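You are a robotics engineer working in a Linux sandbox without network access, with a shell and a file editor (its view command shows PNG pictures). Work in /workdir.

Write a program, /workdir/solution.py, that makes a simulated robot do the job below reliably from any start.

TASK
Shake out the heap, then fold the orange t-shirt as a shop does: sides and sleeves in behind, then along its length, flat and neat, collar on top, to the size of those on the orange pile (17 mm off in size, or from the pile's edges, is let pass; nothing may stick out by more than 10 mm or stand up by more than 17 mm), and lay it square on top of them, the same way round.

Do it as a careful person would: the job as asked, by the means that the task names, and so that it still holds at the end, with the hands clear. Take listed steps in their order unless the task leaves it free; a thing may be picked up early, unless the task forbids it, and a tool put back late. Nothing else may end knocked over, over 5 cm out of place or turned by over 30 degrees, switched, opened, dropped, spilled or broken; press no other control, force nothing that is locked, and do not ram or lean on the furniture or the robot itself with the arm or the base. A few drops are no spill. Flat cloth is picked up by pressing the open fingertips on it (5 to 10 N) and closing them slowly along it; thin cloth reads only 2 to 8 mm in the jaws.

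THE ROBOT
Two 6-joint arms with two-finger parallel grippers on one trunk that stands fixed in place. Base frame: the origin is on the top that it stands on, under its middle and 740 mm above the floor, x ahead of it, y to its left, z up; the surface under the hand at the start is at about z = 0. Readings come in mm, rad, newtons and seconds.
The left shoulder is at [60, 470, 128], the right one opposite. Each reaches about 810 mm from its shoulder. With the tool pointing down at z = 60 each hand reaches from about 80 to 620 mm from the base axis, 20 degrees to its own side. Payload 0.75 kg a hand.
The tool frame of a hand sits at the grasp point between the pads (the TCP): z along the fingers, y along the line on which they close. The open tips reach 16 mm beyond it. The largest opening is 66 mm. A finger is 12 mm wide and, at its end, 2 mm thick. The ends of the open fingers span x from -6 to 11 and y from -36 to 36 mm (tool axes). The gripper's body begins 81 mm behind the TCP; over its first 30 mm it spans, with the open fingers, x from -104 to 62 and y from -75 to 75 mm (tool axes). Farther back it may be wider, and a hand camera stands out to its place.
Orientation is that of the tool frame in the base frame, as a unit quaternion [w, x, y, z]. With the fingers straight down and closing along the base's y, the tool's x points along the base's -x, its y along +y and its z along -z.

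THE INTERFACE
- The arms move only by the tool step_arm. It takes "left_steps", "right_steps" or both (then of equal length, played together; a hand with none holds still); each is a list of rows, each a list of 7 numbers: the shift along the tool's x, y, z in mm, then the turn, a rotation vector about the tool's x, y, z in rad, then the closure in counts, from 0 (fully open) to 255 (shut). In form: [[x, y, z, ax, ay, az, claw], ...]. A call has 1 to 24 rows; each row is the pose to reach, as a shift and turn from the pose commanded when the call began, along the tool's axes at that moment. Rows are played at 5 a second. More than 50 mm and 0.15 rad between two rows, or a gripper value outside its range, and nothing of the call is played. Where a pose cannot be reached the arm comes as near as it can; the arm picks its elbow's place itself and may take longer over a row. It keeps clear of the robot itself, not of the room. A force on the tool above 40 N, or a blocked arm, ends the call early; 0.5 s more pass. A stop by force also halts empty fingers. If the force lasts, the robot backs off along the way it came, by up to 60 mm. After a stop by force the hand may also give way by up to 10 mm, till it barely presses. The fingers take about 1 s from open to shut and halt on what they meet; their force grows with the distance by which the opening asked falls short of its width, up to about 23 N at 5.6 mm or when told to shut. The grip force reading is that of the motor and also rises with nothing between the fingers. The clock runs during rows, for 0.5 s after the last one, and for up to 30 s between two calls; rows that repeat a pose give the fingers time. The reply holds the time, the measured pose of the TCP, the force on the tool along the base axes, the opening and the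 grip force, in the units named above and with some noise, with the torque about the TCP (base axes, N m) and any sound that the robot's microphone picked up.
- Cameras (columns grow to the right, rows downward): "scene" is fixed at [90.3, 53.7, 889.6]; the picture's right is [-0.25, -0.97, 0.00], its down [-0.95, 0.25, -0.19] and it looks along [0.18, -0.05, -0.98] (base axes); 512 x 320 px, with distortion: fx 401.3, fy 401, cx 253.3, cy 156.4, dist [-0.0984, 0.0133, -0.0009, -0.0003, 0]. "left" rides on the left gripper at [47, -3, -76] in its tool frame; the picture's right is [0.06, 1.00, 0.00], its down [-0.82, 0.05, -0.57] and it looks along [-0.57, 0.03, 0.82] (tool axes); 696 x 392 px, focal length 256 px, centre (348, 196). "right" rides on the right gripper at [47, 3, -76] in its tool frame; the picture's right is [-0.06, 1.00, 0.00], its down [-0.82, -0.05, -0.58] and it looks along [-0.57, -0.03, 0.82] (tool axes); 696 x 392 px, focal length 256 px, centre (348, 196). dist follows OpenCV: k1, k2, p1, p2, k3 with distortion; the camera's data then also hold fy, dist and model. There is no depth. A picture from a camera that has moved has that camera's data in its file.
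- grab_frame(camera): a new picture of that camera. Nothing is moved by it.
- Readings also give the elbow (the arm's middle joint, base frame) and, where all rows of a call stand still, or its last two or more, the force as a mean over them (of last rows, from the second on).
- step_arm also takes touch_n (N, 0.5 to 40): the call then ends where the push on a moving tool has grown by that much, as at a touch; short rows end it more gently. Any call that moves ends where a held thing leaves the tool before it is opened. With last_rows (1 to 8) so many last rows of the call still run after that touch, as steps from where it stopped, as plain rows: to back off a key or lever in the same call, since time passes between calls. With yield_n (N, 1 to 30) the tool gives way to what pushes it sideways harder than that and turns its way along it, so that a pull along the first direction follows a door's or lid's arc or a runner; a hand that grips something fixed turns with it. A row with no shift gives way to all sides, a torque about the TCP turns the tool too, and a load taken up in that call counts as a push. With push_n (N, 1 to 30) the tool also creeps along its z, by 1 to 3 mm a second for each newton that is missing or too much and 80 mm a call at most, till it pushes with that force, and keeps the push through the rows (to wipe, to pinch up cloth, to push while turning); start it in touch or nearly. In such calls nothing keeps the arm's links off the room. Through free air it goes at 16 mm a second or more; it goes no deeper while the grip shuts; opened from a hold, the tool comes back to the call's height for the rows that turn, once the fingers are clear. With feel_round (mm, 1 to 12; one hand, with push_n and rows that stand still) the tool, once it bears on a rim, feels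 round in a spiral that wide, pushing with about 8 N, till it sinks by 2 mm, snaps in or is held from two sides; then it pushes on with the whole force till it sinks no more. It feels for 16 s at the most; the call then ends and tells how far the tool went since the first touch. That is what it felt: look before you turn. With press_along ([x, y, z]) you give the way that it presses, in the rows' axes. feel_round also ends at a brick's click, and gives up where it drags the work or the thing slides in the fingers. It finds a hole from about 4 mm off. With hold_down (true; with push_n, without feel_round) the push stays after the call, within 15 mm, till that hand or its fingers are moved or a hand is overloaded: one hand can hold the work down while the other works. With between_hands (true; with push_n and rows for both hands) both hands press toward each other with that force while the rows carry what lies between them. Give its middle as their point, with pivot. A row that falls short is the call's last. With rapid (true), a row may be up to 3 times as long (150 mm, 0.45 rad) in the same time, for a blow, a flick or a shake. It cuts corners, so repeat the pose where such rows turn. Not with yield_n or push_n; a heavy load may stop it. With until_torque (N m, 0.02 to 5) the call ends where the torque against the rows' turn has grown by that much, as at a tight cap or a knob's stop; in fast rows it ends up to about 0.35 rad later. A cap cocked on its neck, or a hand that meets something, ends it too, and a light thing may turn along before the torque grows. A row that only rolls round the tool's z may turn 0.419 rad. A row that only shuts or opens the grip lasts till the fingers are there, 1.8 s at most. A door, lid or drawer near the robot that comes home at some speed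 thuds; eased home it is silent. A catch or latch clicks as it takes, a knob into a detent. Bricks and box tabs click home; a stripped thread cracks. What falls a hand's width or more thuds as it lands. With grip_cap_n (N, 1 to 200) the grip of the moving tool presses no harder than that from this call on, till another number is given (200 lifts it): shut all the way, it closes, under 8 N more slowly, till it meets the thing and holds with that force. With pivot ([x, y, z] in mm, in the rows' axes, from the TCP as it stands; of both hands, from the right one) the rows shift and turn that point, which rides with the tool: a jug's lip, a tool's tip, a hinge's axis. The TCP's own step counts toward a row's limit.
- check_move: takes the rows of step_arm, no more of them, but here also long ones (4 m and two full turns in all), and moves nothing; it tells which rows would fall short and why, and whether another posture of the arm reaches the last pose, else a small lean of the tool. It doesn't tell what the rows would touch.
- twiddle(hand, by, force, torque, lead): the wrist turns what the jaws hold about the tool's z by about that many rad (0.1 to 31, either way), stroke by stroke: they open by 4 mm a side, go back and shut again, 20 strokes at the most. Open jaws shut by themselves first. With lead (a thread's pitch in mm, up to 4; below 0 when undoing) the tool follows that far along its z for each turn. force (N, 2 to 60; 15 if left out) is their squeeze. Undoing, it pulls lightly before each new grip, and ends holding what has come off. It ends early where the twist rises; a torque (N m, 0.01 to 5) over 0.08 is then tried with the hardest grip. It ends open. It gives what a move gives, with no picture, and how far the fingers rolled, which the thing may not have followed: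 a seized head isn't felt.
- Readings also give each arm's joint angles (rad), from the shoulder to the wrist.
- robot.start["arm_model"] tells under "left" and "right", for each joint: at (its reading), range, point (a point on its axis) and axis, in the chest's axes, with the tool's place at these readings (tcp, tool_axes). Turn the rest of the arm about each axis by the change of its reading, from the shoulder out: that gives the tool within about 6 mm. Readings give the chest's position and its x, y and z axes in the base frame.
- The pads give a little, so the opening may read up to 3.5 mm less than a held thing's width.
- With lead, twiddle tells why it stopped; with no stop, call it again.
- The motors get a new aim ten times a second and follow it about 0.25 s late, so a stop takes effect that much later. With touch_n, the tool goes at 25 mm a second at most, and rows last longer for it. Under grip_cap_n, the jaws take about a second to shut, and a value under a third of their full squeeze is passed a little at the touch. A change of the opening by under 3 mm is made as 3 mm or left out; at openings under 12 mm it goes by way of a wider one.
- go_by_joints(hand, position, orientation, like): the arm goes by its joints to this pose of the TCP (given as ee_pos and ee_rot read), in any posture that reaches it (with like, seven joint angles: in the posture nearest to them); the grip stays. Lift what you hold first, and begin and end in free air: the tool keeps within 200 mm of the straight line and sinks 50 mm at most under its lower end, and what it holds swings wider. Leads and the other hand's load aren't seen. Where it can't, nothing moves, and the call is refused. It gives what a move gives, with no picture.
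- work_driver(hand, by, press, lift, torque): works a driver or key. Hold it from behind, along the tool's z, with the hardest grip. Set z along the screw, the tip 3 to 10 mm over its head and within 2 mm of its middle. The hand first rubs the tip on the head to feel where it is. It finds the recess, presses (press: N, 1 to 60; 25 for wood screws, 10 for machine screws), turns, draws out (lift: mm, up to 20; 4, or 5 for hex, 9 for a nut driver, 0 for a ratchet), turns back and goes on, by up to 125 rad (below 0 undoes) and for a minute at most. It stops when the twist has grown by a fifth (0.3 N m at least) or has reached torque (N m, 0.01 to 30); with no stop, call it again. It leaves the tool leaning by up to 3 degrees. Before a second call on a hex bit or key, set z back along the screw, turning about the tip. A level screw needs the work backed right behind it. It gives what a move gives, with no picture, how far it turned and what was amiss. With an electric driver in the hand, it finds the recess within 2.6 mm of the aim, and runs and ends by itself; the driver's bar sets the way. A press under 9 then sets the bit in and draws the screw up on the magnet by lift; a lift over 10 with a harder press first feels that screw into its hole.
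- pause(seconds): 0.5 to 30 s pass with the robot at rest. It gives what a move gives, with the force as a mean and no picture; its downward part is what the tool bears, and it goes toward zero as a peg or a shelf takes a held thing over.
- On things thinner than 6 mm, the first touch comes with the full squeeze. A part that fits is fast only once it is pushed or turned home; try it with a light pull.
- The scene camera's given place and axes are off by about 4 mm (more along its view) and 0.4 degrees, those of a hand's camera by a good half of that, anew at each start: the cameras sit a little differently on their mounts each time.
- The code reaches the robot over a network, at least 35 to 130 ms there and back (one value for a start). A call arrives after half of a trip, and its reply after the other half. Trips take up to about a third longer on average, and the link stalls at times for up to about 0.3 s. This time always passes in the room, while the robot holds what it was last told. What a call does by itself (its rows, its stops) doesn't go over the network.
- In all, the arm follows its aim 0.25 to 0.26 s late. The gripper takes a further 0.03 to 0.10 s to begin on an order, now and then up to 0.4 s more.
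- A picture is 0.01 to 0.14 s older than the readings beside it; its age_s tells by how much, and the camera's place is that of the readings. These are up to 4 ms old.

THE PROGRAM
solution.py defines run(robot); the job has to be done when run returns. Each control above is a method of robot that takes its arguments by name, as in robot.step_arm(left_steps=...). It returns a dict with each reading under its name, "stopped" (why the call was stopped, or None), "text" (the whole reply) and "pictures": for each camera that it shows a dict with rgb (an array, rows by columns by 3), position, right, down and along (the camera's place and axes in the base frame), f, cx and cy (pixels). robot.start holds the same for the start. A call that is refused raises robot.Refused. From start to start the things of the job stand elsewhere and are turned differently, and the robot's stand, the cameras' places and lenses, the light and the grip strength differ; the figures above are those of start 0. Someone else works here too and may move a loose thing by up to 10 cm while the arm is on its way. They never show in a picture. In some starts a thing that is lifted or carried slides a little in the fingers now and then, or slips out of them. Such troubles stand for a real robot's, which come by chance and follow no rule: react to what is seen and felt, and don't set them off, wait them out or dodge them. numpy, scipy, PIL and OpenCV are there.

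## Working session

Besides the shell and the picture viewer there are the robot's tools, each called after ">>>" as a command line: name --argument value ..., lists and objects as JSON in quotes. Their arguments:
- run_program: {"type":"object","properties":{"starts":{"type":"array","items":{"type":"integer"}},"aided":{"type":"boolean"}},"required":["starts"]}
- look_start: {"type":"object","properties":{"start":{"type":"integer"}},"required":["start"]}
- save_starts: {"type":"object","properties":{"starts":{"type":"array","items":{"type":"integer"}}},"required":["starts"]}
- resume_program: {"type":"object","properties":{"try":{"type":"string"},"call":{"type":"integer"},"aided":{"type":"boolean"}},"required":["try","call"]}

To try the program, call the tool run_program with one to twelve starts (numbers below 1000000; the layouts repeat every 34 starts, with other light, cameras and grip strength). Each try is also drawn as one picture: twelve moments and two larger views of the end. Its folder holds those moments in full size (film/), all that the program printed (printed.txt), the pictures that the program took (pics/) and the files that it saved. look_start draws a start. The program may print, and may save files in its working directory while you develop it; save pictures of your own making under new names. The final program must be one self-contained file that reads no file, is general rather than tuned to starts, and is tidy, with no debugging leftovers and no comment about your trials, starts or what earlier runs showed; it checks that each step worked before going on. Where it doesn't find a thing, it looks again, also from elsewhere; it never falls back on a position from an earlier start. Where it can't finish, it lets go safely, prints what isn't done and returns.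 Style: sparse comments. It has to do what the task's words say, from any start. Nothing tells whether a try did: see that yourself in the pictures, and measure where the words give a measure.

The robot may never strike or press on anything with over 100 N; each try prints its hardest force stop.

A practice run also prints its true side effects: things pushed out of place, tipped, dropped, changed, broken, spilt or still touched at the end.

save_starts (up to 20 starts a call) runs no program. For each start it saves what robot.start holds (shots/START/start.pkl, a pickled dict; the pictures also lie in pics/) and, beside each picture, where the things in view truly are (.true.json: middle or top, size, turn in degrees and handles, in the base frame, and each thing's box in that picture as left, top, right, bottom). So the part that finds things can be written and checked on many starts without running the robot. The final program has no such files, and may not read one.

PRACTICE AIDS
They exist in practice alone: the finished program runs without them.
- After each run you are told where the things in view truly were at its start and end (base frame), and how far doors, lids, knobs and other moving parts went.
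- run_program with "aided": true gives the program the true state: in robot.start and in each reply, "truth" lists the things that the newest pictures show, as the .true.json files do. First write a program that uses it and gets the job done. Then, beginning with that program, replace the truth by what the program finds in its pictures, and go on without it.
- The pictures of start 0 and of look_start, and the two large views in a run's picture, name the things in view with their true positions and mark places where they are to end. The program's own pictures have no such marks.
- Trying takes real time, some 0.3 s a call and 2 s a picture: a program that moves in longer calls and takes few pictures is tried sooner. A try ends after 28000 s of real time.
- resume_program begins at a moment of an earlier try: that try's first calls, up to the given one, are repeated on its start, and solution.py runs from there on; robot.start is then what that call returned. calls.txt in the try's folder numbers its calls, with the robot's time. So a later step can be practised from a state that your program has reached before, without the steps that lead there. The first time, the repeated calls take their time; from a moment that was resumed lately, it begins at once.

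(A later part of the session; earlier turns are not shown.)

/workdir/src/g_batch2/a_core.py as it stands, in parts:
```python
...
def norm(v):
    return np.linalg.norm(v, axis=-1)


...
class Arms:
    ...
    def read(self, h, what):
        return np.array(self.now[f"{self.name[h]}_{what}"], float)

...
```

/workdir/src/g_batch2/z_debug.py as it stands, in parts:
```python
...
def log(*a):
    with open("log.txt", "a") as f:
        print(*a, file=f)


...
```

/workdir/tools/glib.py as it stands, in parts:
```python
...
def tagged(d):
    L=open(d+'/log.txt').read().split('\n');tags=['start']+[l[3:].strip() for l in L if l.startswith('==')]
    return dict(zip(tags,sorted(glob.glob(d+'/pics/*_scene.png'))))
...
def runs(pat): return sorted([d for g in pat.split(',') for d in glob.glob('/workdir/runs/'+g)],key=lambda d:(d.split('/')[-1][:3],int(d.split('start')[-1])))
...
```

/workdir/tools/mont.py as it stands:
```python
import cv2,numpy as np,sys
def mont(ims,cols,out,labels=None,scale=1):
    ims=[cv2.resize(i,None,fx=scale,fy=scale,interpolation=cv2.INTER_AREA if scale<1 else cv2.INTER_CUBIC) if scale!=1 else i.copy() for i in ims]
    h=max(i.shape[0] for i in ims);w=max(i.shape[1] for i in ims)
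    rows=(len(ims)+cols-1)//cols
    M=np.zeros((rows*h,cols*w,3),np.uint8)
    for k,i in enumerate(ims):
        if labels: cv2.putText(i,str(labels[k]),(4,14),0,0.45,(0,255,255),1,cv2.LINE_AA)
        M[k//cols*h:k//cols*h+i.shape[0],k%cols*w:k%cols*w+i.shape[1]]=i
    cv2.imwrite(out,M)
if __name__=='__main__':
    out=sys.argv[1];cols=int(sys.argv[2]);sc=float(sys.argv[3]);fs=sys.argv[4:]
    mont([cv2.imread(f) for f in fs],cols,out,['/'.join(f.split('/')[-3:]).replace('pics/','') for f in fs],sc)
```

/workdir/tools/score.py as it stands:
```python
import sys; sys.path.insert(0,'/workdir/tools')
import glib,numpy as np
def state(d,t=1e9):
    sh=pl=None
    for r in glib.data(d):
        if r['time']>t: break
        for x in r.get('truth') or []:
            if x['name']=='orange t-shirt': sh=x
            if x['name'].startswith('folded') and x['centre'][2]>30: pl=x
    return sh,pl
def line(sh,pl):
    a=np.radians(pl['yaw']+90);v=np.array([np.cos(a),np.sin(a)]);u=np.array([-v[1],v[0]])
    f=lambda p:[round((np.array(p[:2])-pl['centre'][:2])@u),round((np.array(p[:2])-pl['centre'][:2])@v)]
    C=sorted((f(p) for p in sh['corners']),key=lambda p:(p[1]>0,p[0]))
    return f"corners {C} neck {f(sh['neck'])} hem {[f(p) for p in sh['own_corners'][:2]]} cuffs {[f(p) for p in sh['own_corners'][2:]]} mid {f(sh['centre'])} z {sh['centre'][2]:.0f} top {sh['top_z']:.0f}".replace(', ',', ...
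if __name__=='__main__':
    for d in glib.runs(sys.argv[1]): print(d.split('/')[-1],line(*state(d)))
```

```bash
cd /workdir; ls -d runs/00[2-9]* runs/014* runs/017* runs/018*; for f in src/exp[4-7].py; do echo "#### $f"; grep -nE "^def |snap\(|#" $f | cut -c1-150 | head -40; done
```

```text
runs/002_start1
runs/004_start0
runs/005_start0
runs/005_start12
runs/005_start3
runs/006_start0
runs/006_start11
runs/006_start16
runs/006_start17
runs/006_start2
runs/006_start26
runs/006_start3
runs/006_start9
runs/007_start22
runs/007_start7
runs/008_start15
runs/008_start32
runs/009_start7
runs/014_start26
runs/017_start46
runs/018_start68
#### src/exp4.py
3:def run(robot):
#### src/exp5.py
9:def shirt(A):
16:def snap(A, tag, *cams):
25:def let_go(A, hands, away, width=34):
31:def corner_pinch(style, hand, corner, inward, along, near_yaw):
42:def flap(A, ends, toward, lean0, lean1, yaws, n=8, z_end=12, flat=0.75):
57:def run(robot):
60:    #        z1   H style  (dy,dz)  shake  regrip  fold style  L     T
95:    snap(A, "hung by cuffs")
99:    snap(A, "hem down")
101:    snap(A, "S1 dropped", "right")
129:    snap(A, "hung by side", "left", "right")
137:    snap(A, "laid by side")
141:        snap(A, "flat")
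160:            snap(A, "pinched side", "left", "right")
169:        snap(A, "flap over", "right")
175:        snap(A, "flap done")
189:        snap(A, "hem over")
203:        snap(A, "dragged")
207:        snap(A, "hem over")
210:    snap(A, "folded")
244:    snap(A, "stack hung", "left")
246:    snap(A, "over pile")
251:    snap(A, "on pile")
256:    snap(A, "end")
#### src/exp6.py
6:#         lean width force depth first
11:def shirt(A):
18:def snap(A, tag, *cams):
29:def locate(A, h, wide, p, n, edges):
46:def scoop(A, wide, sites, kinds, lift=40, tries=3):
79:def pinch(A, wide, sites, kind, lift=40):
103:def stretch(A, limit=415):
116:def run(robot):
155:    wide = snap(A, "S1 dropped")
177:    snap(A, "hung by side")
188:    wide = snap(A, "flat")
216:    wide = snap(A, "after lab")
241:        snap(A, "laid under", "left", "right")
256:    snap(A, "hung by line")
261:    wide = snap(A, "fold 1")
271:    wide = snap(A, "fold 2")
295:    snap(A, "hung by middle")
298:    snap(A, "middle down", "left", "right")
301:    wide = snap(A, "stack")
323:    snap(A, "stack hung")
328:    snap(A, "on pile")
335:    snap(A, "end")
#### src/exp7.py
9:def shirt(A):
16:def snap(A, tag, *cams, z=4.0):
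27:def locate(A, h, wide, p, n, edges):
37:def edge_pose(h, edge, n, facing, lean, width, pitch, out):
47:def scoop(A, wide, sites, kinds, lift=30, pitch=None):
73:def pinch(A, wide, sites, width, lift=40):
91:def stretch(A, limit=415):
104:def outline(view, centre, radius, res=1.5):
111:def meet(a, b):
115:def overhead(A, h, p, z=300):
120:def run(robot):
157:    wide = snap(A, "S1 dropped")
189:    wide = snap(A, "flat")
220:    snap(A, "laid over", "left", "right")
223:    wide = snap(A, "fold 1")
250:    snap(A, "flap over", "left", "right")
253:    wide = snap(A, "fold 2", z=8)
281:    seen = snap(A, "dragged", "left", "right", z=8)
291:    snap(A, "hem over", "left", "right", z=15)
294:    wide = snap(A, "stack", z=15)
333:    snap(A, "stack hung")
344:    snap(A, "on pile", "right", z=60)
351:    snap(A, "end")
```

```bash
cd /workdir; sed -n 196,258p src/exp5.py; sed -n 272,336p src/exp6.py; sed -n 294,352p src/exp7.py
```

```text
        press_and_close(A, HANDS)
        if not lift_off(A, HANDS, 15):
            log("missed hem")

        def both(p, z, lean):
            return {h: aim(h, xyz(p + s * 70 * v, z), swung(swung(tool(yaws[h]), -s * v, 0.12), -u, lean)) for h, s in (("left", 1), ("right", -1))}
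        A.go(both(hem - 40 * u, 100, 0), both(hem - 100 * u, 250, 0), both(hem - 105 * u, 290, 0))
        snap(A, "dragged")
        neck = shirt(A)[4, :2]
        end = hem + ((neck - hem) @ u + 25) * u
        A.go(both(end - 290 * u, 220, 0), both(end - 170 * u, 170, 0), both(end - 70 * u, 110, 0), both(end - 15 * u, 55, 0), both(end, 22, 0))
        snap(A, "hem over")
        let_go(A, HANDS, {h: u for h in HANDS}, 40)
    A.go(PARK)
    snap(A, "folded")
    A.go({"left": aim("left", vec(230, 200, 340), tool(0, -0.3), OPEN)})
    A.picture("left")
    A.go({"left": PARK["left"]})
    cam = A.picture("scene")
    hsv = cv2.cvtColor(cam["rgb"], cv2.COLOR_RGB2HSV)
    m = (hsv[..., 1] > 120) & (hsv[..., 0] > 4) & (hsv[..., 0] < 24) & (hsv[..., 2] > 70)
    Q = on_plane(cam, np.argwhere(m)[:, ::-1], 10)[:, :2]
    Q = Q[(Q[:, 0] > 190) & (Q[:, 0] < 600) & (Q[:, 1] > -200) & (Q[:, 1] < 480)]
    if len(Q) < 200:
        return
    a, b = np.percentile(Q @ u, [0.5, 99.5])
    w0, w1 = np.percentile(Q @ v, [1, 99])
    log("stack", b - a, w1 - w0)
    edge = a * u + (w0 + w1) / 2 * v
    if T == "roll":
        R = swung(tool(ua - math.pi / 2), u, 0.75)
        P = Pose(xyz(edge + 15 * u, 21) - TIP * R[:, 2], R, counts(62))
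        shift = vec(*(12 * u), -20)
    elif T == "vert":
        P, shift = aim_flat("right", edge + 20 * u, ua - math.pi / 2, 66), vec(0, 0, 0)
    else:
        P, shift = aim_flat("right", edge + 22 * u, ua, 60, 0.3, 0.1, 8), vec(0, 0, 0)
    hover(A, {"right": P})
    A.picture("right")
    press_and_close(A, ["right"], 6, {"right": shift}, 6)
    A.picture("right")
    if not lift_off(A, ["right"], 40):
        return log("missed stack")
    yaw = yaw_of(P.R)
    pile, d = PILE
    log("pile", pile, d)
    yaw2 = yaw + wrap(angle_of(d) - angle_of(-u))
    A.go({"right": aim("right", xyz(edge + 45 * u, 170), swung(tool(yaw), u, 0.4))}, {"right": aim("right", xyz(edge + 20 * u, 300), tool(yaw))})
    snap(A, "stack hung", "left")
    A.go({"right": aim("right", xyz(pile + 150 * d, 300), tool(yaw2))}, {"right": aim("right", xyz(pile + 140 * d, 285), tool(yaw2))})
    snap(A, "over pile")
    legs = []
    for t in np.linspace(0.1, 1, 8):
        legs.append({"right": aim("right", xyz(pile + (140 - 232 * t ** 0.8) * d, 285 - 220 * t), swung(tool(yaw2), d, 0.7 * t))})
    A.go(*legs)
    snap(A, "on pile")
    let_go(A, ["right"], {"right": -d}, 40)
    A.go({"right": aim("right", xyz(pile - 60 * d, 300), tool(yaw2 * 0, -0.4), OPEN)})
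    A.picture("right")
    A.go(PARK)
    snap(A, "end")
    A.go({"left": aim("left", vec(300, 200, 300), tool(0, -0.3), OPEN)})
    A.picture("left")
    A.go({"left": aim("left", vec(360, 200, 300), tool(0, -0.3), OPEN)})
    A.picture("left")
    mid = e[0] - 95 * v
    far, near = wide.edge(mid, v, 150, 150), wide.edge(mid, -v, 150, 150)
    v = unit(far[1] - near[1])
    u = left_of(v)
    mid = (far[0] + near[0]) / 2
    tops = [wide.rim(mid + s * v, u, 330) for s in range(-70, 71, 7)]
    top = max((p - mid) @ u for p in tops if p is not None)
    hem = wide.edge(mid, -u, 70, 300)
    log("strip", round((far[0] - near[0]) @ v), round(top - (hem[0] - mid) @ u), far[2], near[2])
    mid = mid + (top - 219) * u
    a, b = wide.rim(mid, -v, 150), wide.rim(mid, v, 150)
    got = scoop(A, wide, {"right": (a, v, -1), "left": (b, -v, -1)}, [[(0.5, 56, 4, 18, 0), (0.7, 56, 3, 20, 0.8), (0.35, 60, 4, 18, 0)][(k + j) % 3] for j in range(3)])
    if not got:
        return log("missed middle")
    ends = {h: A.cmd[h].tip[:2] + (((got[h] - A.cmd[h].tip[:2]) @ u) - 225) * u + s * 3 * v for h, s in (("left", 1), ("right", -1))}

    def across(s, z, sw):
        return {h: aim(h, xyz(ends[h] + s * u, z), swung(grip_axes(n, -1, 0.7), u, sw)) for h, n in (("right", v), ("left", -v))}
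    A.go(across(225, 255, 0))
    snap(A, "hung by middle")
    A.go(across(235, 225, 0), across(190, 175, 0), across(120, 105, twist / 2), across(50, 48, twist), across(8, 26, twist))
    settle(A, {h: xyz(ends[h], 12) for h in HANDS})
    snap(A, "middle down", "left", "right")
    release(A, {"right": -v, "left": v}, 34)
    A.go(PARK)
    wide = snap(A, "stack")
    A.go({"left": aim("left", vec(300, 80, 260), tool(0, -0.3), OPEN)})
    A.picture("left")
    A.go({"left": aim("left", vec(360, 80, 260), tool(0, -0.3), OPEN)})
    A.picture("left")
    A.go({"left": PARK["left"]})
    mid = (ends["left"] + ends["right"]) / 2 + 100 * u
    fold = wide.edge(mid, -u, 60, 170)
    u = -fold[1]
    v = -left_of(u)
    far, near = wide.edge(fold[0] + 90 * u, v, 60, 150), wide.edge(fold[0] + 90 * u, -v, 60, 150)
    tops = [wide.rim(fold[0] + 100 * u + s * v, u, 200) for s in range(-70, 71, 7)]
    log("stack", round((far[0] - near[0]) @ v), round(max((p - fold[0]) @ u for p in tops if p is not None)))
    p = (far[0] + near[0]) / 2 - 90 * u
    depth = [20, 35, 50][k % 3]
    got = scoop(A, wide, {"right": (p, u, -1)}, [(0.75, 62, 3, depth, 0.6)])
    if not got:
        return log("missed stack")
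    pile, d = PILE
    held = (tip_now(A, "right")[:2] - got["right"]) @ u
    log("pile", pile, d, "held", held)
    A.go({"right": aim("right", xyz(p + 90 * u, 170), grip_axes(u, -1, 0.4))}, {"right": aim("right", xyz(p + 60 * u, 300), grip_axes(u, -1, 0))})
    snap(A, "stack hung")
    end = pile - (114 - held) * d
    A.go({"right": aim("right", xyz(end + 235 * d, 300), grip_axes(d, -1, 0))},
         *[{"right": aim("right", xyz(end + s * d, z), grip_axes(d, -1, 0.8 * (1 - s / 235)))} for s, z in ((235, 265), (190, 220), (120, 155), (50, 98), (10, 76))])
    settle(A, {"right": xyz(end, 62)})
    snap(A, "on pile")
    release(A, {"right": -d}, 36, held + 22)
    A.go({"right": aim("right", xyz(pile - 20 * d, 300), tool(math.pi / 2, -0.3), OPEN)})
    A.picture("right")
    A.go({"right": aim("right", xyz(pile + 40 * d, 300), tool(math.pi / 2, -0.3), OPEN)})
    A.picture("right")
    A.go(PARK)
    snap(A, "end")
    wide = snap(A, "stack", z=15)
    mid = hem[0] + (collar - 115) * u
    if k % 2:
        overhead(A, "left", mid - 30 * X)
        A.go({"left": PARK["left"]})

    pile, d = PILE
    corner = pile - 114.5 * d - 94.5 * left_of(d)
    A.go({"right": aim("right", xyz(pile, 220), grip_axes(d, -1, end_lean), OPEN)},
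         {"right": aim("right", xyz(corner + 20 * left_of(d), 110), grip_axes(d, -1, end_lean), OPEN)},
         {"right": aim("right", xyz(corner + 20 * left_of(d), 85), grip_axes(d, -1, end_lean), OPEN)})
    close = View(A.picture("right"), 42)
    a, b = close.edge(corner + 45 * d + 45 * left_of(d), -d, 20, 100), close.edge(corner + 45 * d + 45 * left_of(d), -left_of(d), 20, 100)
    off = meet(a, b) - corner if a and b else vec(0, 0)
    log("pile", pile, d, "off", off.round(), a, b)
    A.go({"right": aim("right", xyz(pile - 30 * d, 200), grip_axes(d, -1, 0.2), OPEN)})
    A.picture("right")

    fold = wide.edge(mid, -u, 60, 190)
    far, near = wide.edge(fold[0] + 100 * u, v, 70, 150), wide.edge(fold[0] + 100 * u, -v, 70, 150)
    v = unit(far[1] - near[1])
    u = left_of(v)
    C = outline(wide, mid, 200)
    log("stack", round((far[0] - near[0]) @ v), round(((C - fold[0]) @ u).max()))
    p = meet(fold, ((far[0] + near[0]) / 2, v))
    c = meet(fold, far)
    lean = stack_kind[0]
    A.go({"right": aim("right", xyz(c - 10 * u - 10 * v, 150), grip_axes(u, 1, lean), OPEN)}, {"right": aim("right", xyz(c - 10 * u - 10 * v, 60), grip_axes(u, 1, lean), OPEN)})
    OFFSET["right"], _ = shift_between(wide, View(A.picture("right"), 15), c, OFFSET["right"])
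    log("    corner offset", OFFSET["right"].round())
    got = scoop(A, wide, {"right": (p, u, 1)}, [stack_kind, (0.55, 66, 8, 6), (0.2, 66, 8, 0)], 45)
    if not got:
        return log("missed stack")
    held = (GRIP["right"] - got["right"]) @ u
    side = (GRIP["right"] - got["right"]) @ left_of(u)
    g = GRIP["right"]
    A.go({"right": aim("right", xyz(g + 45 * u, 140), grip_axes(u, 1, 0.5 * lean))},
         {"right": aim("right", xyz(g + 130 * u, 235), grip_axes(u, 1, 0))},
         {"right": aim("right", xyz(g + 150 * u, 300), grip_axes(u, 1, 0))})
    snap(A, "stack hung")
    hang_len = 229 - held
    end = pile + off - (114.5 - held) * d - side * left_of(d)
    s0 = hang_len + 10 + 60 * (lay_run - 1)

    def over(s, z, lean):
        return {"right": aim("right", xyz(end + s * d, z), grip_axes(d, -1, lean))}
    A.go(over(s0, 310, 0), {**over(s0, 62 + hang_len, 0), "n": 2})
    A.picture("left")
    A.go(*[over(s0 * (1 - t ** (0.8 / lay_run)), 70 + (hang_len - 8) * (1 - t), end_lean * t) for t in np.linspace(0.12, 0.96, 8)])
    settle(A, {"right": xyz(end, 62)})
    snap(A, "on pile", "right", z=60)
    release(A, {"right": -d}, 40, max(held, 10) + 20)
    A.go({"right": aim("right", xyz(pile - 20 * d, 300), tool(math.pi / 2, -0.3), OPEN)})
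    A.picture("right")
    A.go({"right": aim("right", xyz(pile + 40 * d, 300), tool(math.pi / 2, -0.3), OPEN)})
    A.picture("right")
    A.go(PARK)
    snap(A, "end")
```

```bash
cd /workdir; python3 - <<'E'
import sys; sys.path.insert(0,'tools')
import glib,cv2,glob
from mont import mont
ims=[];lab=[]
for d in glib.runs('013_*,014_*'):
    T=glib.tagged(d)
    if 'end' not in T: continue
    fs=sorted(glob.glob(d+'/pics/*.png'))
    print(d,list(T)[-4:])
    i=fs.index(T['stack hung']) if 'stack hung' in T else None
    if i is None: continue
    for f in (fs[i+1],fs[-2]):
        ims.append(cv2.resize(cv2.imread(f),(696,392)));lab.append(d[-12:]+f.split('/')[-1])
mont(ims,4,'view/a.png',lab,0.7)
E
```

```text
/workdir/runs/013_start60 ['stack', 'stack hung', 'on pile', 'end']
/workdir/runs/013_start94 ['stack', 'stack hung', 'on pile', 'end']
/workdir/runs/013_start128 ['stack', 'stack hung', 'on pile', 'end']
/workdir/runs/013_start162 ['stack', 'stack hung', 'on pile', 'end']
/workdir/runs/013_start196 ['stack', 'stack hung', 'on pile', 'end']
/workdir/runs/013_start230 ['stack', 'stack hung', 'on pile', 'end']
/workdir/runs/013_start264 ['stack', 'stack hung', 'on pile', 'end']
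/workdir/runs/013_start298 ['stack', 'stack hung', 'on pile', 'end']
/workdir/runs/013_start332 ['stack', 'stack hung', 'on pile', 'end']
/workdir/runs/013_start366 ['stack', 'stack hung', 'on pile', 'end']
/workdir/runs/013_start400 ['stack', 'stack hung', 'on pile', 'end']
/workdir/runs/013_start434 ['stack', 'stack hung', 'on pile', 'end']
```

View /workdir/view/a.png

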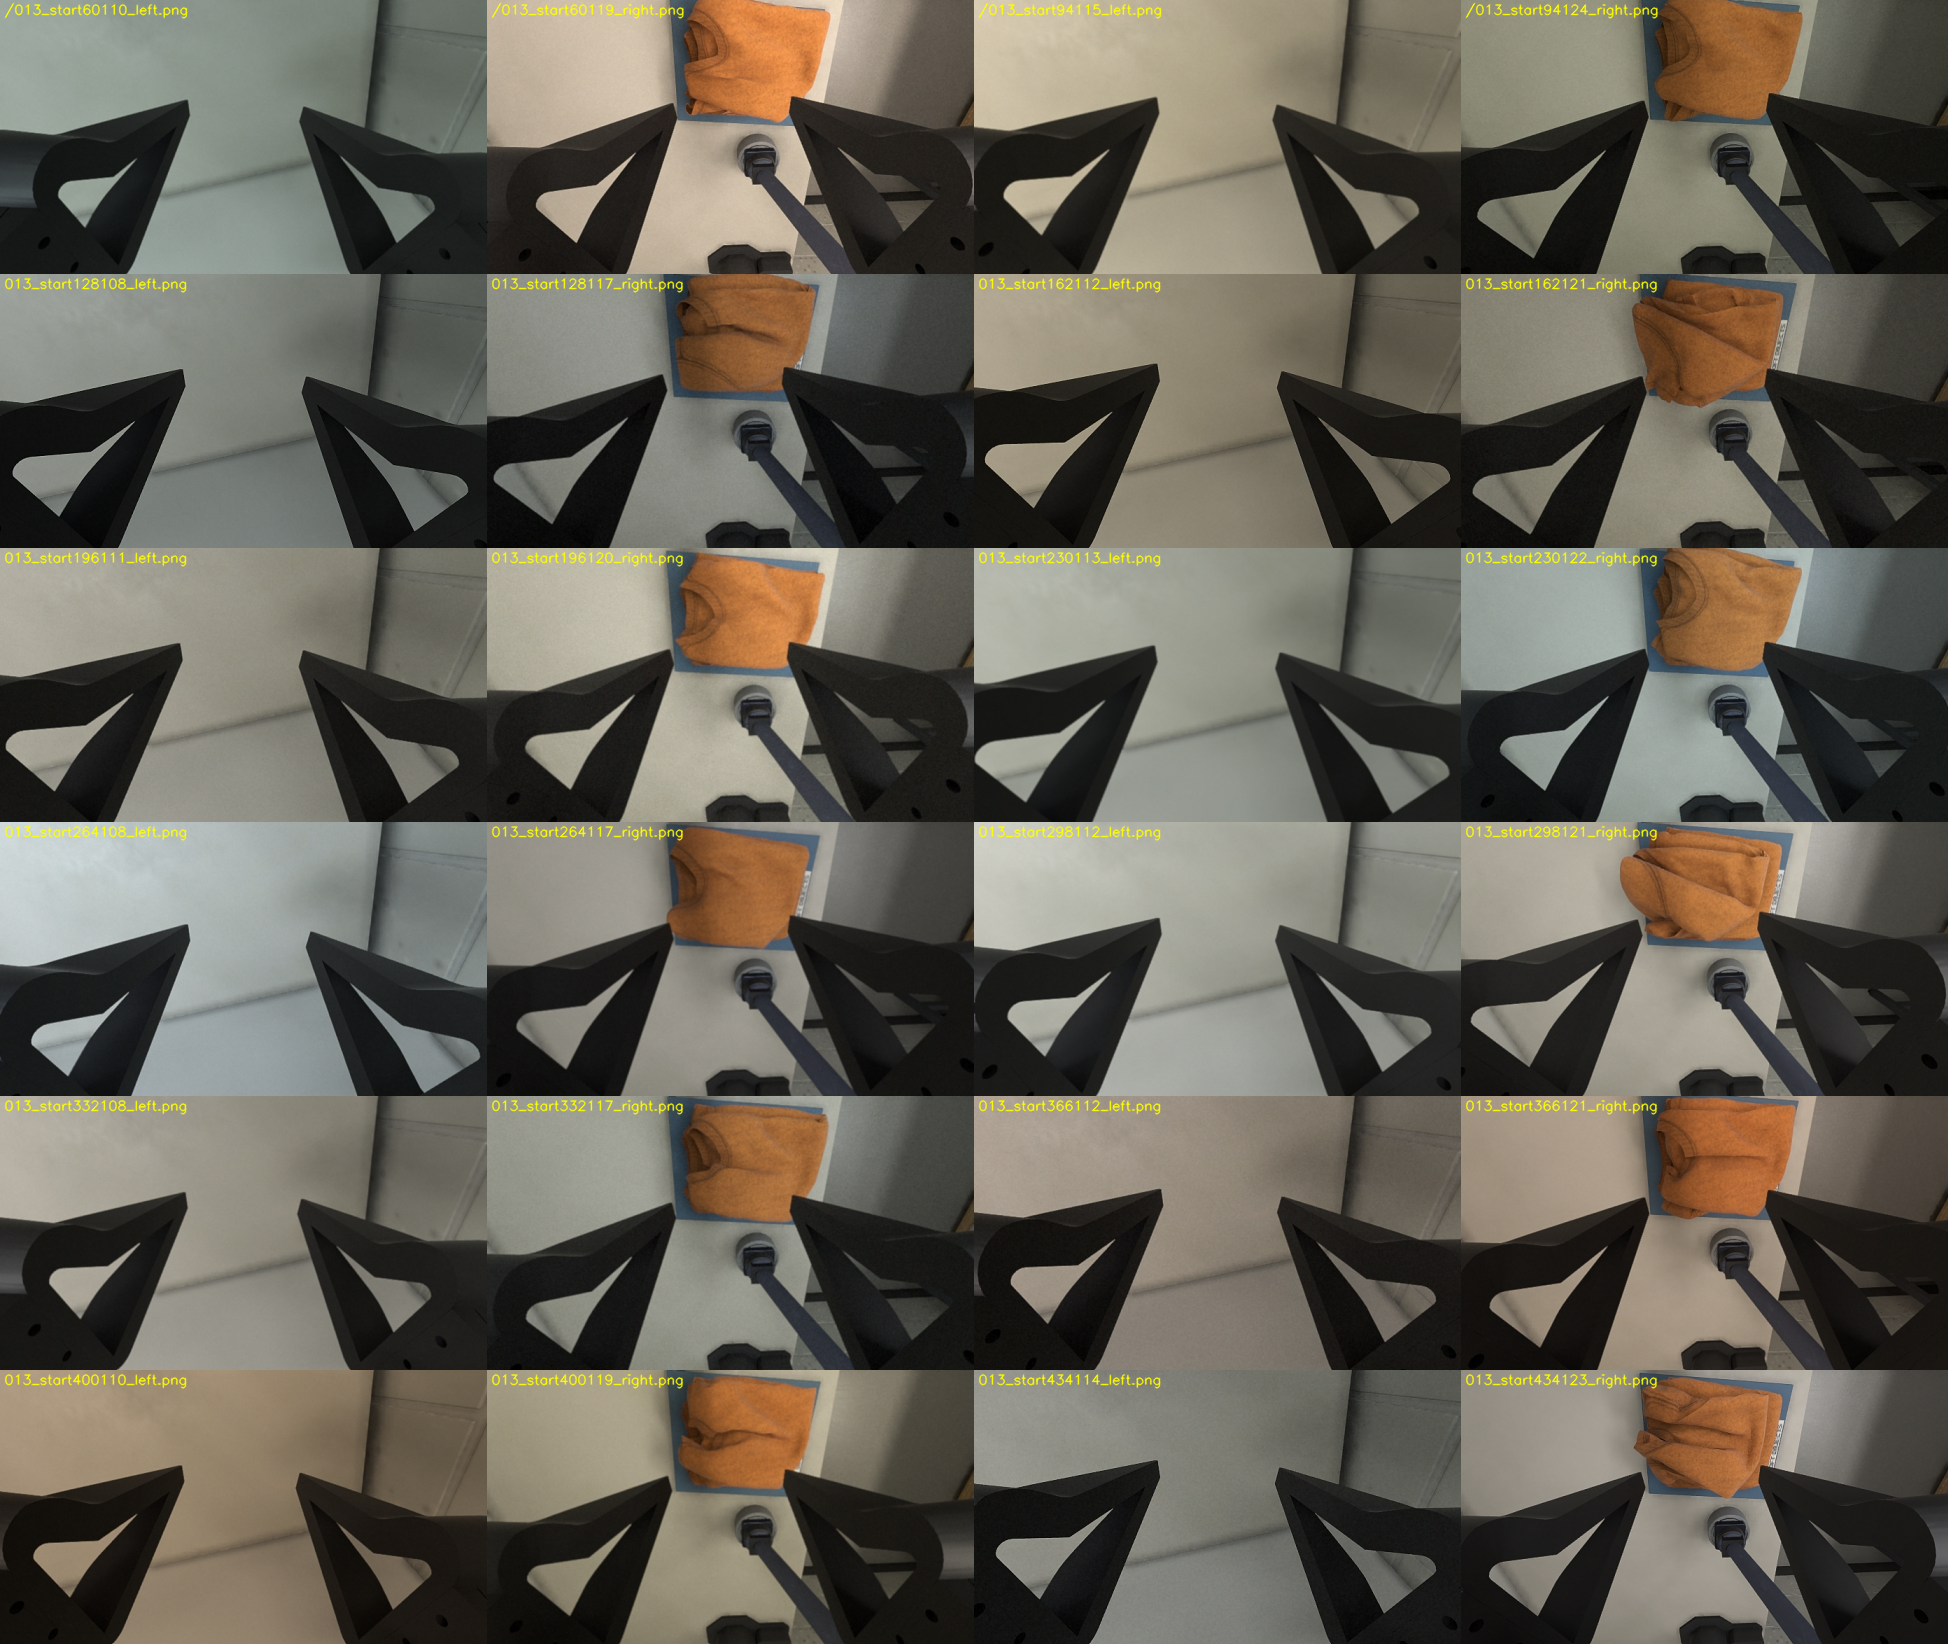

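```bash
cd /workdir; cat > /tmp/t2.py <<'E'
import sys; sys.path.insert(0,'/workdir/tools')
import glib,numpy as np,re
from score import state
def own(sh):
    C=np.array(sh['corners'])[:,:2];n=np.array(sh['neck'][:2]);k=np.argsort(np.linalg.norm(C-n,axis=1));f=C[k[2:]];c=C[k[:2]]
    v=c.mean(0)-f.mean(0);v/=np.linalg.norm(v);u=np.array([-v[1],v[0]]);o=f.mean(0)
    g=lambda p:[round((np.array(p[:2])-o)@v),round((np.array(p[:2])-o)@u)]
    return f"fold {sorted(map(g,f),key=lambda p:p[1])} top {sorted(map(g,c),key=lambda p:p[1])} neck {g(n)} hem {[g(p) for p in sh['own_corners'][:2]]} cuff {[g(p) for p in sh['own_corners'][2:]]} z {sh['top_z']}".replace(', ',',')
for d in glib.runs(sys.argv[1]):
    L=open(d+'/log.txt').read().split('\n');t=0;ts={}
    for l in L:
        m=re.match(r'\[t=([\d.]+)',l)
        if m: t=float(m.group(1))
        if l.startswith('=='): ts.setdefault(l.split()[1],t)
    print(d[-3:])
    for k in sys.argv[2].split(','):
        if k in ts: print('   ',k,own(state(d,ts[k])[0]))
E
python3 /tmp/t2.py '020_*' strip,ready,laid
```

```text
102
    strip fold [[0,-89],[0,89]] top [[405,-88],[409,88]] neck [424,1] hem [[15,-33],[1,40]] cuff [[344,-51],[324,40]] z 28.0
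    ready fold [[2,-90],[-2,90]] top [[187,-89],[189,89]] neck [206,0] hem [[187,-39],[190,51]] cuff [[126,-52],[106,41]] z 44.0
    laid fold [[0,-97],[0,97]] top [[199,-83],[194,83]] neck [189,5] hem [[191,39],[204,-38]] cuff [[108,51],[95,-35]] z 91.0
103
    strip fold [[0,-89],[0,89]] top [[415,-75],[421,75]] neck [420,4] hem [[9,-41],[8,42]] cuff [[330,-37],[335,31]] z 42.0
    ready fold [[-6,-93],[6,93]] top [[199,-74],[213,74]] neck [210,5] hem [[186,-49],[194,55]] cuff [[116,-35],[125,36]] z 44.0
    laid fold [[-2,-99],[2,99]] top [[197,-96],[184,96]] neck [185,-10] hem [[197,47],[192,-69]] cuff [[97,24],[113,-31]] z 85.0
104
    strip fold [[-5,-93],[5,93]] top [[432,-75],[403,75]] neck [416,-22] hem [[2,-32],[0,59]] cuff [[329,-47],[315,28]] z 39.0
    ready fold [[-5,-90],[5,90]] top [[225,-76],[205,76]] neck [212,-22] hem [[182,-59],[172,53]] cuff [[123,-41],[111,33]] z 52.0
    laid fold [[-24,-109],[24,109]] top [[170,-80],[177,80]] neck [168,3] hem [[122,10],[157,-58]] cuff [[68,-4],[38,91]] z 102.0
105
    strip fold [[0,-75],[0,75]] top [[402,-89],[413,89]] neck [426,2] hem [[27,-10],[7,47]] cuff [[353,-46],[312,13]] z 42.0
    ready fold [[-3,-84],[3,84]] top [[190,-90],[196,90]] neck [213,3] hem [[175,-29],[185,41]] cuff [[140,-50],[94,10]] z 45.0
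    laid fold [[7,-88],[-7,88]] top [[168,-89],[164,89]] neck [165,-6] hem [[150,33],[158,-27]] cuff [[104,42],[59,4]] z 102.0
107
    strip fold [[-5,-94],[5,94]] top [[407,-90],[394,90]] neck [422,-3] hem [[-4,-51],[10,45]] cuff [[331,-19],[343,26]] z 35.0
    ready fold [[-10,-94],[10,94]] top [[195,-94],[196,94]] neck [220,-8] hem [[194,-61],[191,43]] cuff [[133,-20],[145,28]] z 39.0
    laid fold [[28,-103],[-28,103]] top [[163,-90],[165,90]] neck [159,6] hem [[160,40],[145,81]] cuff [[99,-36],[71,44]] z 95.0
110
    strip fold [[0,-90],[0,90]] top [[429,-76],[406,76]] neck [417,-22] hem [[-1,-46],[7,58]] cuff [[322,-44],[287,2]] z 40.0
    ready fold [[-1,-93],[1,93]] top [[213,-75],[193,75]] neck [200,-22] hem [[191,-59],[185,46]] cuff [[106,-43],[69,5]] z 58.0
    laid fold [[-2,-93],[2,93]] top [[203,-93],[211,93]] neck [187,14] hem [[213,45],[200,-58]] cuff [[108,31],[60,0]] z 90.0
113
    strip fold [[1,-95],[-1,95]] top [[403,-93],[416,93]] neck [425,7] hem [[12,-42],[2,46]] cuff [[331,-46],[320,29]] z 31.0
    ready fold [[4,-94],[-4,94]] top [[185,-91],[196,91]] neck [202,7] hem [[200,-56],[200,56]] cuff [[109,-48],[97,28]] z 42.0
    laid fold [[-62,-140],[62,140]] top [[153,-83],[160,83]] neck [106,-13] hem [[5,31],[45,112]] cuff [[11,-60],[-47,-146]] z 105.0
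114
    strip fold [[0,-94],[0,94]] top [[411,-82],[419,82]] neck [421,6] hem [[-4,-52],[5,42]] cuff [[326,-41],[339,37]] z 35.0
    ready fold [[0,-93],[0,93]] top [[191,-87],[202,87]] neck [203,10] hem [[193,-56],[191,53]] cuff [[105,-38],[122,41]] z 45.0
    laid fold [[3,-97],[-3,97]] top [[208,-85],[198,85]] neck [176,-7] hem [[180,40],[203,-46]] cuff [[93,39],[104,-36]] z 92.0
119
    strip fold [[-3,-87],[3,87]] top [[436,-76],[412,76]] neck [424,-22] hem [[21,-28],[4,38]] cuff [[351,-49],[311,7]] z 38.0
    ready fold [[0,-92],[0,92]] top [[196,-92],[196,92]] neck [208,-13] hem [[187,-46],[197,36]] cuff [[136,-38],[94,21]] z 45.0
    laid fold [[15,-85],[-15,85]] top [[168,-77],[175,77]] neck [156,22] hem [[175,25],[4,95]] cuff [[68,19],[57,-21]] z 112.0
123
    strip fold [[6,-90],[-6,90]] top [[405,-76],[426,76]] neck [414,30] hem [[8,-39],[1,44]] cuff [[291,-57],[355,11]] z 30.0
    ready fold [[2,-91],[-2,91]] top [[198,-76],[226,76]] neck [211,30] hem [[185,-46],[191,60]] cuff [[82,-52],[153,14]] z 55.0
124
    strip fold [[-4,-86],[4,86]] top [[331,-97],[372,97]] neck [307,45] hem [[-4,-24],[7,56]] cuff [[262,92],[312,27]] z 49.0
126
    strip fold [[-1,-86],[1,86]] top [[420,-86],[407,86]] neck [421,-16] hem [[4,-13],[2,39]] cuff [[346,-42],[321,41]] z 32.0
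    ready fold [[3,-82],[-3,82]] top [[205,-87],[193,87]] neck [207,-17] hem [[193,-13],[192,38]] cuff [[131,-42],[101,42]] z 39.0
    laid fold [[-6,-88],[6,88]] top [[175,-87],[175,87]] neck [164,2] hem [[153,10],[172,-44]] cuff [[122,28],[72,-36]] z 93.0
```

```bash
cd /workdir; cat tools/fake3.py; cat tools/fake2.py | head -120; cat tools/build.py tools/ed.py
```

```text
# kinematic stand-in with drawn pictures, to catch crashes and unreachable poses before a real try
import sys,pickle,json,numpy as np,os,cv2,types,time,traceback,io,contextlib
sys.path.insert(0,'/workdir/tools')
from scipy.spatial.transform import Rotation as Ro
import build,glib
CAM={'left':([47,-3,-76],[.06,1,0],[-.82,.05,-.57],[-.57,.03,.82]),'right':([47,3,-76],[-.06,1,0],[-.82,-.05,-.58],[-.57,-.03,.82])}
PILES={2:(20,-252,-3),8:(-40,-235,0),23:(-40,-250,0),24:(-96,-222,18),25:(-85,-200,0),26:(33,-202,-6),27:(-70,-235,-5)}
OR=(190,110,55)
class Fake:
    class Refused(Exception):pass
    def __init__(s,n,S):
        s.S=S;s.start=pickle.load(open(f'/workdir/shots/{n}/start.pkl','rb'));T=glib.truth(n)
        s.r=dict(s.start);s.t=0;s.c={};s.path=[];s.cloth=[];s.hook=None;s.cpu=0
        for h in('left','right'):
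            w,x,y,z=s.r[h+'_ee_rot'];s.c[h]=(np.array(s.r[h+'_ee_pos']),Ro.from_quat([x,y,z,w]).as_matrix())
        p=[t for t in T if t['name'].startswith('folded') and t['centre'][2]>30]
        x,y,a=(*p[0]['centre'][:2],p[0]['yaw']+90) if p else PILES[n%34]
        s.pile=S.Frame((x,y),np.radians(a))
        s.limit,s.wall=S.find_limit(S.Picture(glib.cam(f'/workdir/shots/{n}/pics/000_scene.png')))
        K=np.array(T[0]['own_corners'])[2:,:2];c=K.mean(0);d=(K[0]-c)*1.04;e=S.left_of(d)*.75
        s.cloth=[np.array([c+d,c+.5*d+.7*e,c+e,c-.5*d+.7*e,c-d,c-.5*d-.7*e,c-e,c+.5*d-.7*e])];s.lines=[]
    def step_arm(s,left_steps=None,right_steps=None,**o):
        r=dict(s.r);r['text']='';n=0;r['stopped']=None
        json.dumps([left_steps,right_steps,o])
        for h,st in(('left',left_steps),('right',right_steps)):
            if not st:continue
            n=len(st);assert n<=24
            p,R=s.c[h];pp,pR=p,R;k=3 if o.get('rapid') else 1
            for row in st:
                q=p+R@row[:3];Q=R@Ro.from_rotvec(row[3:6]).as_matrix()
                assert np.linalg.norm(q-pp)<=50*k and Ro.from_matrix(pR.T@Q).magnitude()<=.15*k and 0<=row[6]<=255
                pp,pR=q,Q
            floor=50 if s.S.depth_in((q+16*Q[:,2])[:2],s.pile.origin,s.pile.yaw,(229,189))>0 else 0
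            if 'push_n' in o:
                way=Q@o.get('press_along',np.array([0,0,1.]));q=q+way*(floor+16*-Q[2,2]-9-q[2])/way[2]
            s.c[h]=(q,Q);w=max(3,66*(1-row[6]/255));low=q[2]+16*Q[2,2]-w/2*abs(Q[2,1])+3-floor
            x,y,z,ww=Ro.from_matrix(Q).as_quat();r[h+'_ee_pos']=np.round(q+[0,0,3-min(low,0)],1).tolist();r[h+'_ee_rot']=[ww,x,y,z];r[h+'_opening']=round(w,1)
            r[h+'_force']=[0,0,3.5-min(low,0)]
        s.t+=n*.2+.6;r['time']=s.t;r['text']='time';s.r=r;return r
    def grab_frame(s,camera):
        t0=time.process_time()
        if s.hook:s.hook(camera)
        s.t+=.12;c=dict(s.start['pictures'][camera]);S=s.S
        if camera!='scene':
            Q=s.c[camera][1];o,a,b,d=map(np.array,CAM[camera]);c.update(position=np.array(s.r[camera+'_ee_pos'])+Q@o,right=Q@a,down=Q@b,along=Q@d)
        H,W=c['rgb'].shape[:2];uv=np.stack(np.meshgrid(np.arange(W),np.arange(H)),-1).reshape(-1,1,2).astype(float)
        K=np.array([[c['f'],0,c['cx']],[0,c.get('fy',c['f']),c['cy']],[0,0,1]])
        nn=cv2.undistortPoints(uv,K,None if c.get('dist') is None else np.array(c['dist'],float)).reshape(H,W,2)
        D=nn[...,:1]*np.array(c['right'])+nn[...,1:]*np.array(c['down'])+np.array(c['along']);e=np.array(c['position'])
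        on=lambda z:(e+D*((z-e[2])/np.minimum(D[...,2],-1e-3))[...,None])[...,:2]
        im=np.zeros((H,W,3),np.uint8);im[:]=(140,138,128);P=on(0)
        im[P[...,0]>s.limit-(6 if s.wall else 0)]=(100,99,92)
        if s.wall: im[P[...,0]>s.limit+6]=(135,133,124)
        im[S.depth_in(on(8),s.pile.origin,s.pile.yaw,S.BOARD)>0]=(60,90,125)
        m=np.zeros((2000,2000),np.uint8)
        for poly in s.cloth: cv2.fillPoly(m,[np.round(poly+1000).astype(np.int32)],255)
        for l in s.lines: cv2.polylines(m,[np.round(l+1000).astype(np.int32)],False,160,4)
        m=cv2.remap(m,np.clip(on(5)+1000,0,1999).astype(np.float32),None,cv2.INTER_LINEAR)
        im[m>100]=(np.array(OR)*(m[m>100,None]/255)).astype(np.uint8)
        for z in (19,30,41): im[S.depth_in(on(z),s.pile.origin,s.pile.yaw,S.PILE)>0]=OR
        P=on(50);im[(abs(S.norm(P-s.pile.at(0,115))-55)<3)&(S.depth_in(P,s.pile.origin,s.pile.yaw,S.PILE)>0)]=(150,85,42)
        c['rgb']=im;s.cpu+=time.process_time()-t0
        return {'pictures':{camera:c}}
def dry(n):
    d=f'/tmp/fk/{n}';os.makedirs(d,exist_ok=True);os.chdir(d)
    for f in('log.txt','data.jsonl'):open(f,'w').close()
    S=types.ModuleType('S');exec(compile(build.source(),'all','exec'),S.__dict__);S.VAR['rounds']=1
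    f=Fake(n,S);J=S.Job
    half=np.array([S.HEM,S.ARMPIT,S.CUFF_LOW,S.CUFF,S.SEAM,S.COLLAR,S.NAPE]);whole=np.r_[half,half[::-1]*[1,-1]]
    def draw(job,F,P,lines=()):
        f.cloth=[F.at(*np.array(P,float).T)*job.flip[:2]];f.lines=[F.at(*np.array(l).T)*job.flip[:2] for l in lines]
    def after(name,fn):
        old=getattr(J,name)
        def new(job,*a):
            r=old(job,*a);fn(job,r);return r
        setattr(J,name,new)
    after('shake_out',lambda j,r:draw(j,j.shaken_at,[(105,54),(-176,154),(-200,280),(230,280),(200,220),(175,250)]))
    after('spread',lambda j,r:draw(j,j.spread_at,whole))
    after('turn_over',lambda j,r:draw(j,j.folded_at,whole.clip((0,-92),999)))
    def strip(j,r):
        draw(j,j.folded_at,whole.clip((0,-92),(999,92)))
        def hook(cam):
            if cam=='scene' and j.holding:
                F=j.folded_at;drag=90-F.of(j.cmd['left'].tip[:2])[0]
                draw(j,S.Frame(F.at(-drag,0),F.yaw),whole.clip((150,-92),(999,92)));f.drag=drag;f.hook=None
        f.hook=hook
    after('second_fold',strip)
    after('third_fold',lambda j,r:draw(j,S.Frame(j.folded_at.at(-f.drag,0),j.folded_at.yaw),whole.clip((205,-92),(999,92))))
    def towed(j,r):
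        if j.laid: draw(j,r.moved(-205,[35,-35][n%2]) if n%4<2 else r.moved([-240,-170][n%2]),whole.clip((205,-92),(999,92)))
        else: draw(j,r.moved(-205),whole.clip((205,-92),(999,92)))
    after('tow',towed)
    def gone(j,r): draw(j,r[0].moved(-205,[35,-35][n%2]) if n%4<2 else r[0].moved([-240,-170][n%2]),whole.clip((205,-92),(999,92)))
    after('transfer',gone)
    t=time.process_time();out=io.StringIO()
    try:
        with contextlib.redirect_stdout(out): S.run(f)
    except Exception: out.write(traceback.format_exc()[-700:])
    L=open('log.txt').read().split('\n');tg='';res=[]
    for l in L:
        if l.startswith('=='):tg=l[3:].rsplit(' ',1)[0]
        if 'TIGHT' in l and tg and int(l.split()[2])<-3: res.append(tg+':'+l[9:])
    pl=' '.join(l.strip()[6:].replace('cost ','c') for l in L if 'place' in l)
    return f"{n} t={f.t:.0f} cpu={time.process_time()-t-f.cpu:.1f} lim {f.limit:.0f} pile {f.pile.origin.round()} {pl} {[l for l in L if l.startswith(('landing','over','    hidden'))]} strains {[int(l.split()[-1]) for l in L if 'strain' in l]}\n"+''.join('      '+r+'\n' for r in res)+out.getvalue()
if __name__=='__main__':
    from multiprocessing import Pool
    ns=[int(a) for a in sys.argv[1:]] or list(range(34))
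    with Pool(min(len(ns),os.cpu_count())) as p:
        for r in p.imap(dry,ns): print(r,end='')
# kinematic stand-in with drawn pictures, to catch crashes and unreachable poses before a real try
import sys,pickle,json,numpy as np,importlib.util,os,cv2
from scipy.spatial.transform import Rotation as Ro
CAM={'left':([47,-3,-76],[.06,1,0],[-.82,.05,-.57],[-.57,.03,.82]),'right':([47,3,-76],[-.06,1,0],[-.82,-.05,-.58],[-.57,-.03,.82])}
class Fake:
    class Refused(Exception):pass
    def __init__(s,n,S):
        s.S=S;s.start=pickle.load(open(f'/workdir/shots/{n}/start.pkl','rb'))
        s.start['truth']=json.load(open(f'/workdir/shots/{n}/pics/000_scene.true.json'))['things']
        s.r=dict(s.start);s.t=0;s.polys=None;s.path=[]
        s.c={}
        for h in('left','right'):
            w,x,y,z=s.r[h+'_ee_rot'];s.c[h]=(np.array(s.r[h+'_ee_pos']),Ro.from_quat([x,y,z,w]).as_matrix())
    def step_arm(s,left_steps=None,right_steps=None,**o):
        r=dict(s.r);r['text']='';n=0;both={}
        for h,st in(('left',left_steps),('right',right_steps)):
            if not st:continue
            n=len(st);assert n<=24
            p,R=s.c[h];pp,pR=p,R;k=3 if o.get('rapid') else 1;bad=0;both[h]=[]
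            for row in st:
                q=p+R@row[:3];Q=R@Ro.from_rotvec(row[3:6]).as_matrix()
                assert np.linalg.norm(q-pp)<=50*k and Ro.from_matrix(pR.T@Q).magnitude()<=.15*k and 0<=row[6]<=255
                bad=min(bad,s.S.slack(h,q,Q));both[h].append((q,Q))
                pp,pR=q,Q
            if 'push_n' in o:
                way=Q@o.get('press_along',np.array([0,0,1.]));q=q+way*(16*-Q[2,2]-9-q[2])/way[2]
            if bad<0:r['text']+=f'SLACK {h} {bad:.0f}\n'
            s.c[h]=(q,Q);w=max(3,66*(1-row[6]/255));low=q[2]+16*Q[2,2]-w/2*abs(Q[2,1])+3
            x,y,z,ww=Ro.from_matrix(Q).as_quat();r[h+'_ee_pos']=np.round(q+[0,0,3-min(low,0)],1).tolist();r[h+'_ee_rot']=[ww,x,y,z];r[h+'_opening']=round(w,1)
            r[h+'_force']=[0,0,3.5-min(low,0)]
        for k in range(n): s.path.append({h:both[h][k] if h in both else s.c[h] for h in s.c})
        s.t+=n*.2+.6;r['time']=s.t;r['text']=r['text'].strip() or 'time';s.r=r;return r
    def pause(s,seconds):
        s.t+=seconds;return s.r
    def grab_frame(s,camera):
        s.t+=.12;c=dict(s.start['pictures'][camera])
        if camera!='scene':
            Q=s.c[camera][1];o,a,b,d=map(np.array,CAM[camera]);c.update(position=np.array(s.r[camera+'_ee_pos'])+Q@o,right=Q@a,down=Q@b,along=Q@d)
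        if s.polys is not None:
            H,W=c['rgb'].shape[:2];uv=np.stack(np.meshgrid(np.arange(W),np.arange(H)),-1)
            P=s.S.on_plane(c,uv,3)[:,:2].reshape(H,W,2).astype(np.float32)+1000
            m=np.zeros((2000,2000,3),np.uint8);m[:]=(140,138,128)
            for poly,col in s.polys: cv2.fillPoly(m,[np.round(poly+1000).astype(np.int32)],col)
            c['rgb']=cv2.remap(m,np.clip(P,0,1999),None,cv2.INTER_LINEAR)
        return {'pictures':{camera:c},'truth':s.start['truth']}
def load():
    os.makedirs('/tmp/fk',exist_ok=True);os.chdir('/tmp/fk')
    sp=importlib.util.spec_from_file_location('S','/workdir/solution.py');S=importlib.util.module_from_spec(sp);sp.loader.exec_module(S);return S
def report(n,f):
    T=open('log.txt').read().split('\n');t='';out=[]
    for l in T:
        if l.startswith('=='):t=l[3:]
        if 'SLACK' in l or 'no reach' in l or 'missed' in l or 'unseen' in l: out.append((t,l.strip()))
    print(n,round(f.t),out)
import glob,sys,re
def source(debug=True):
    parts=[open(f).read() for f in sorted(glob.glob('/workdir/g/[a-y]_*.py'))]
    s=''.join(parts)
    if debug: return s+open('/workdir/g/z_debug.py').read()+(open('/workdir/g/z_variants.txt').read() if len(glob.glob('/workdir/g/z_variants.txt')) else '')
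    return ''.join(l for l in s.splitlines(True) if '# DEBUG' not in l)
if __name__=='__main__':
    open('/workdir/solution.py','w').write(source('final' not in sys.argv))
def sub(f,a,b,n=1):
    s=open(f).read(); assert s.count(a)>=1,(f,a); open(f,'w').write(s.replace(a,b) if n==0 else s.replace(a,b,n))
def between(f,a,b,new):
    s=open(f).read(); i=s.index(a); j=s.index(b,i); open(f,'w').write(s[:i]+new+s[j:])
```

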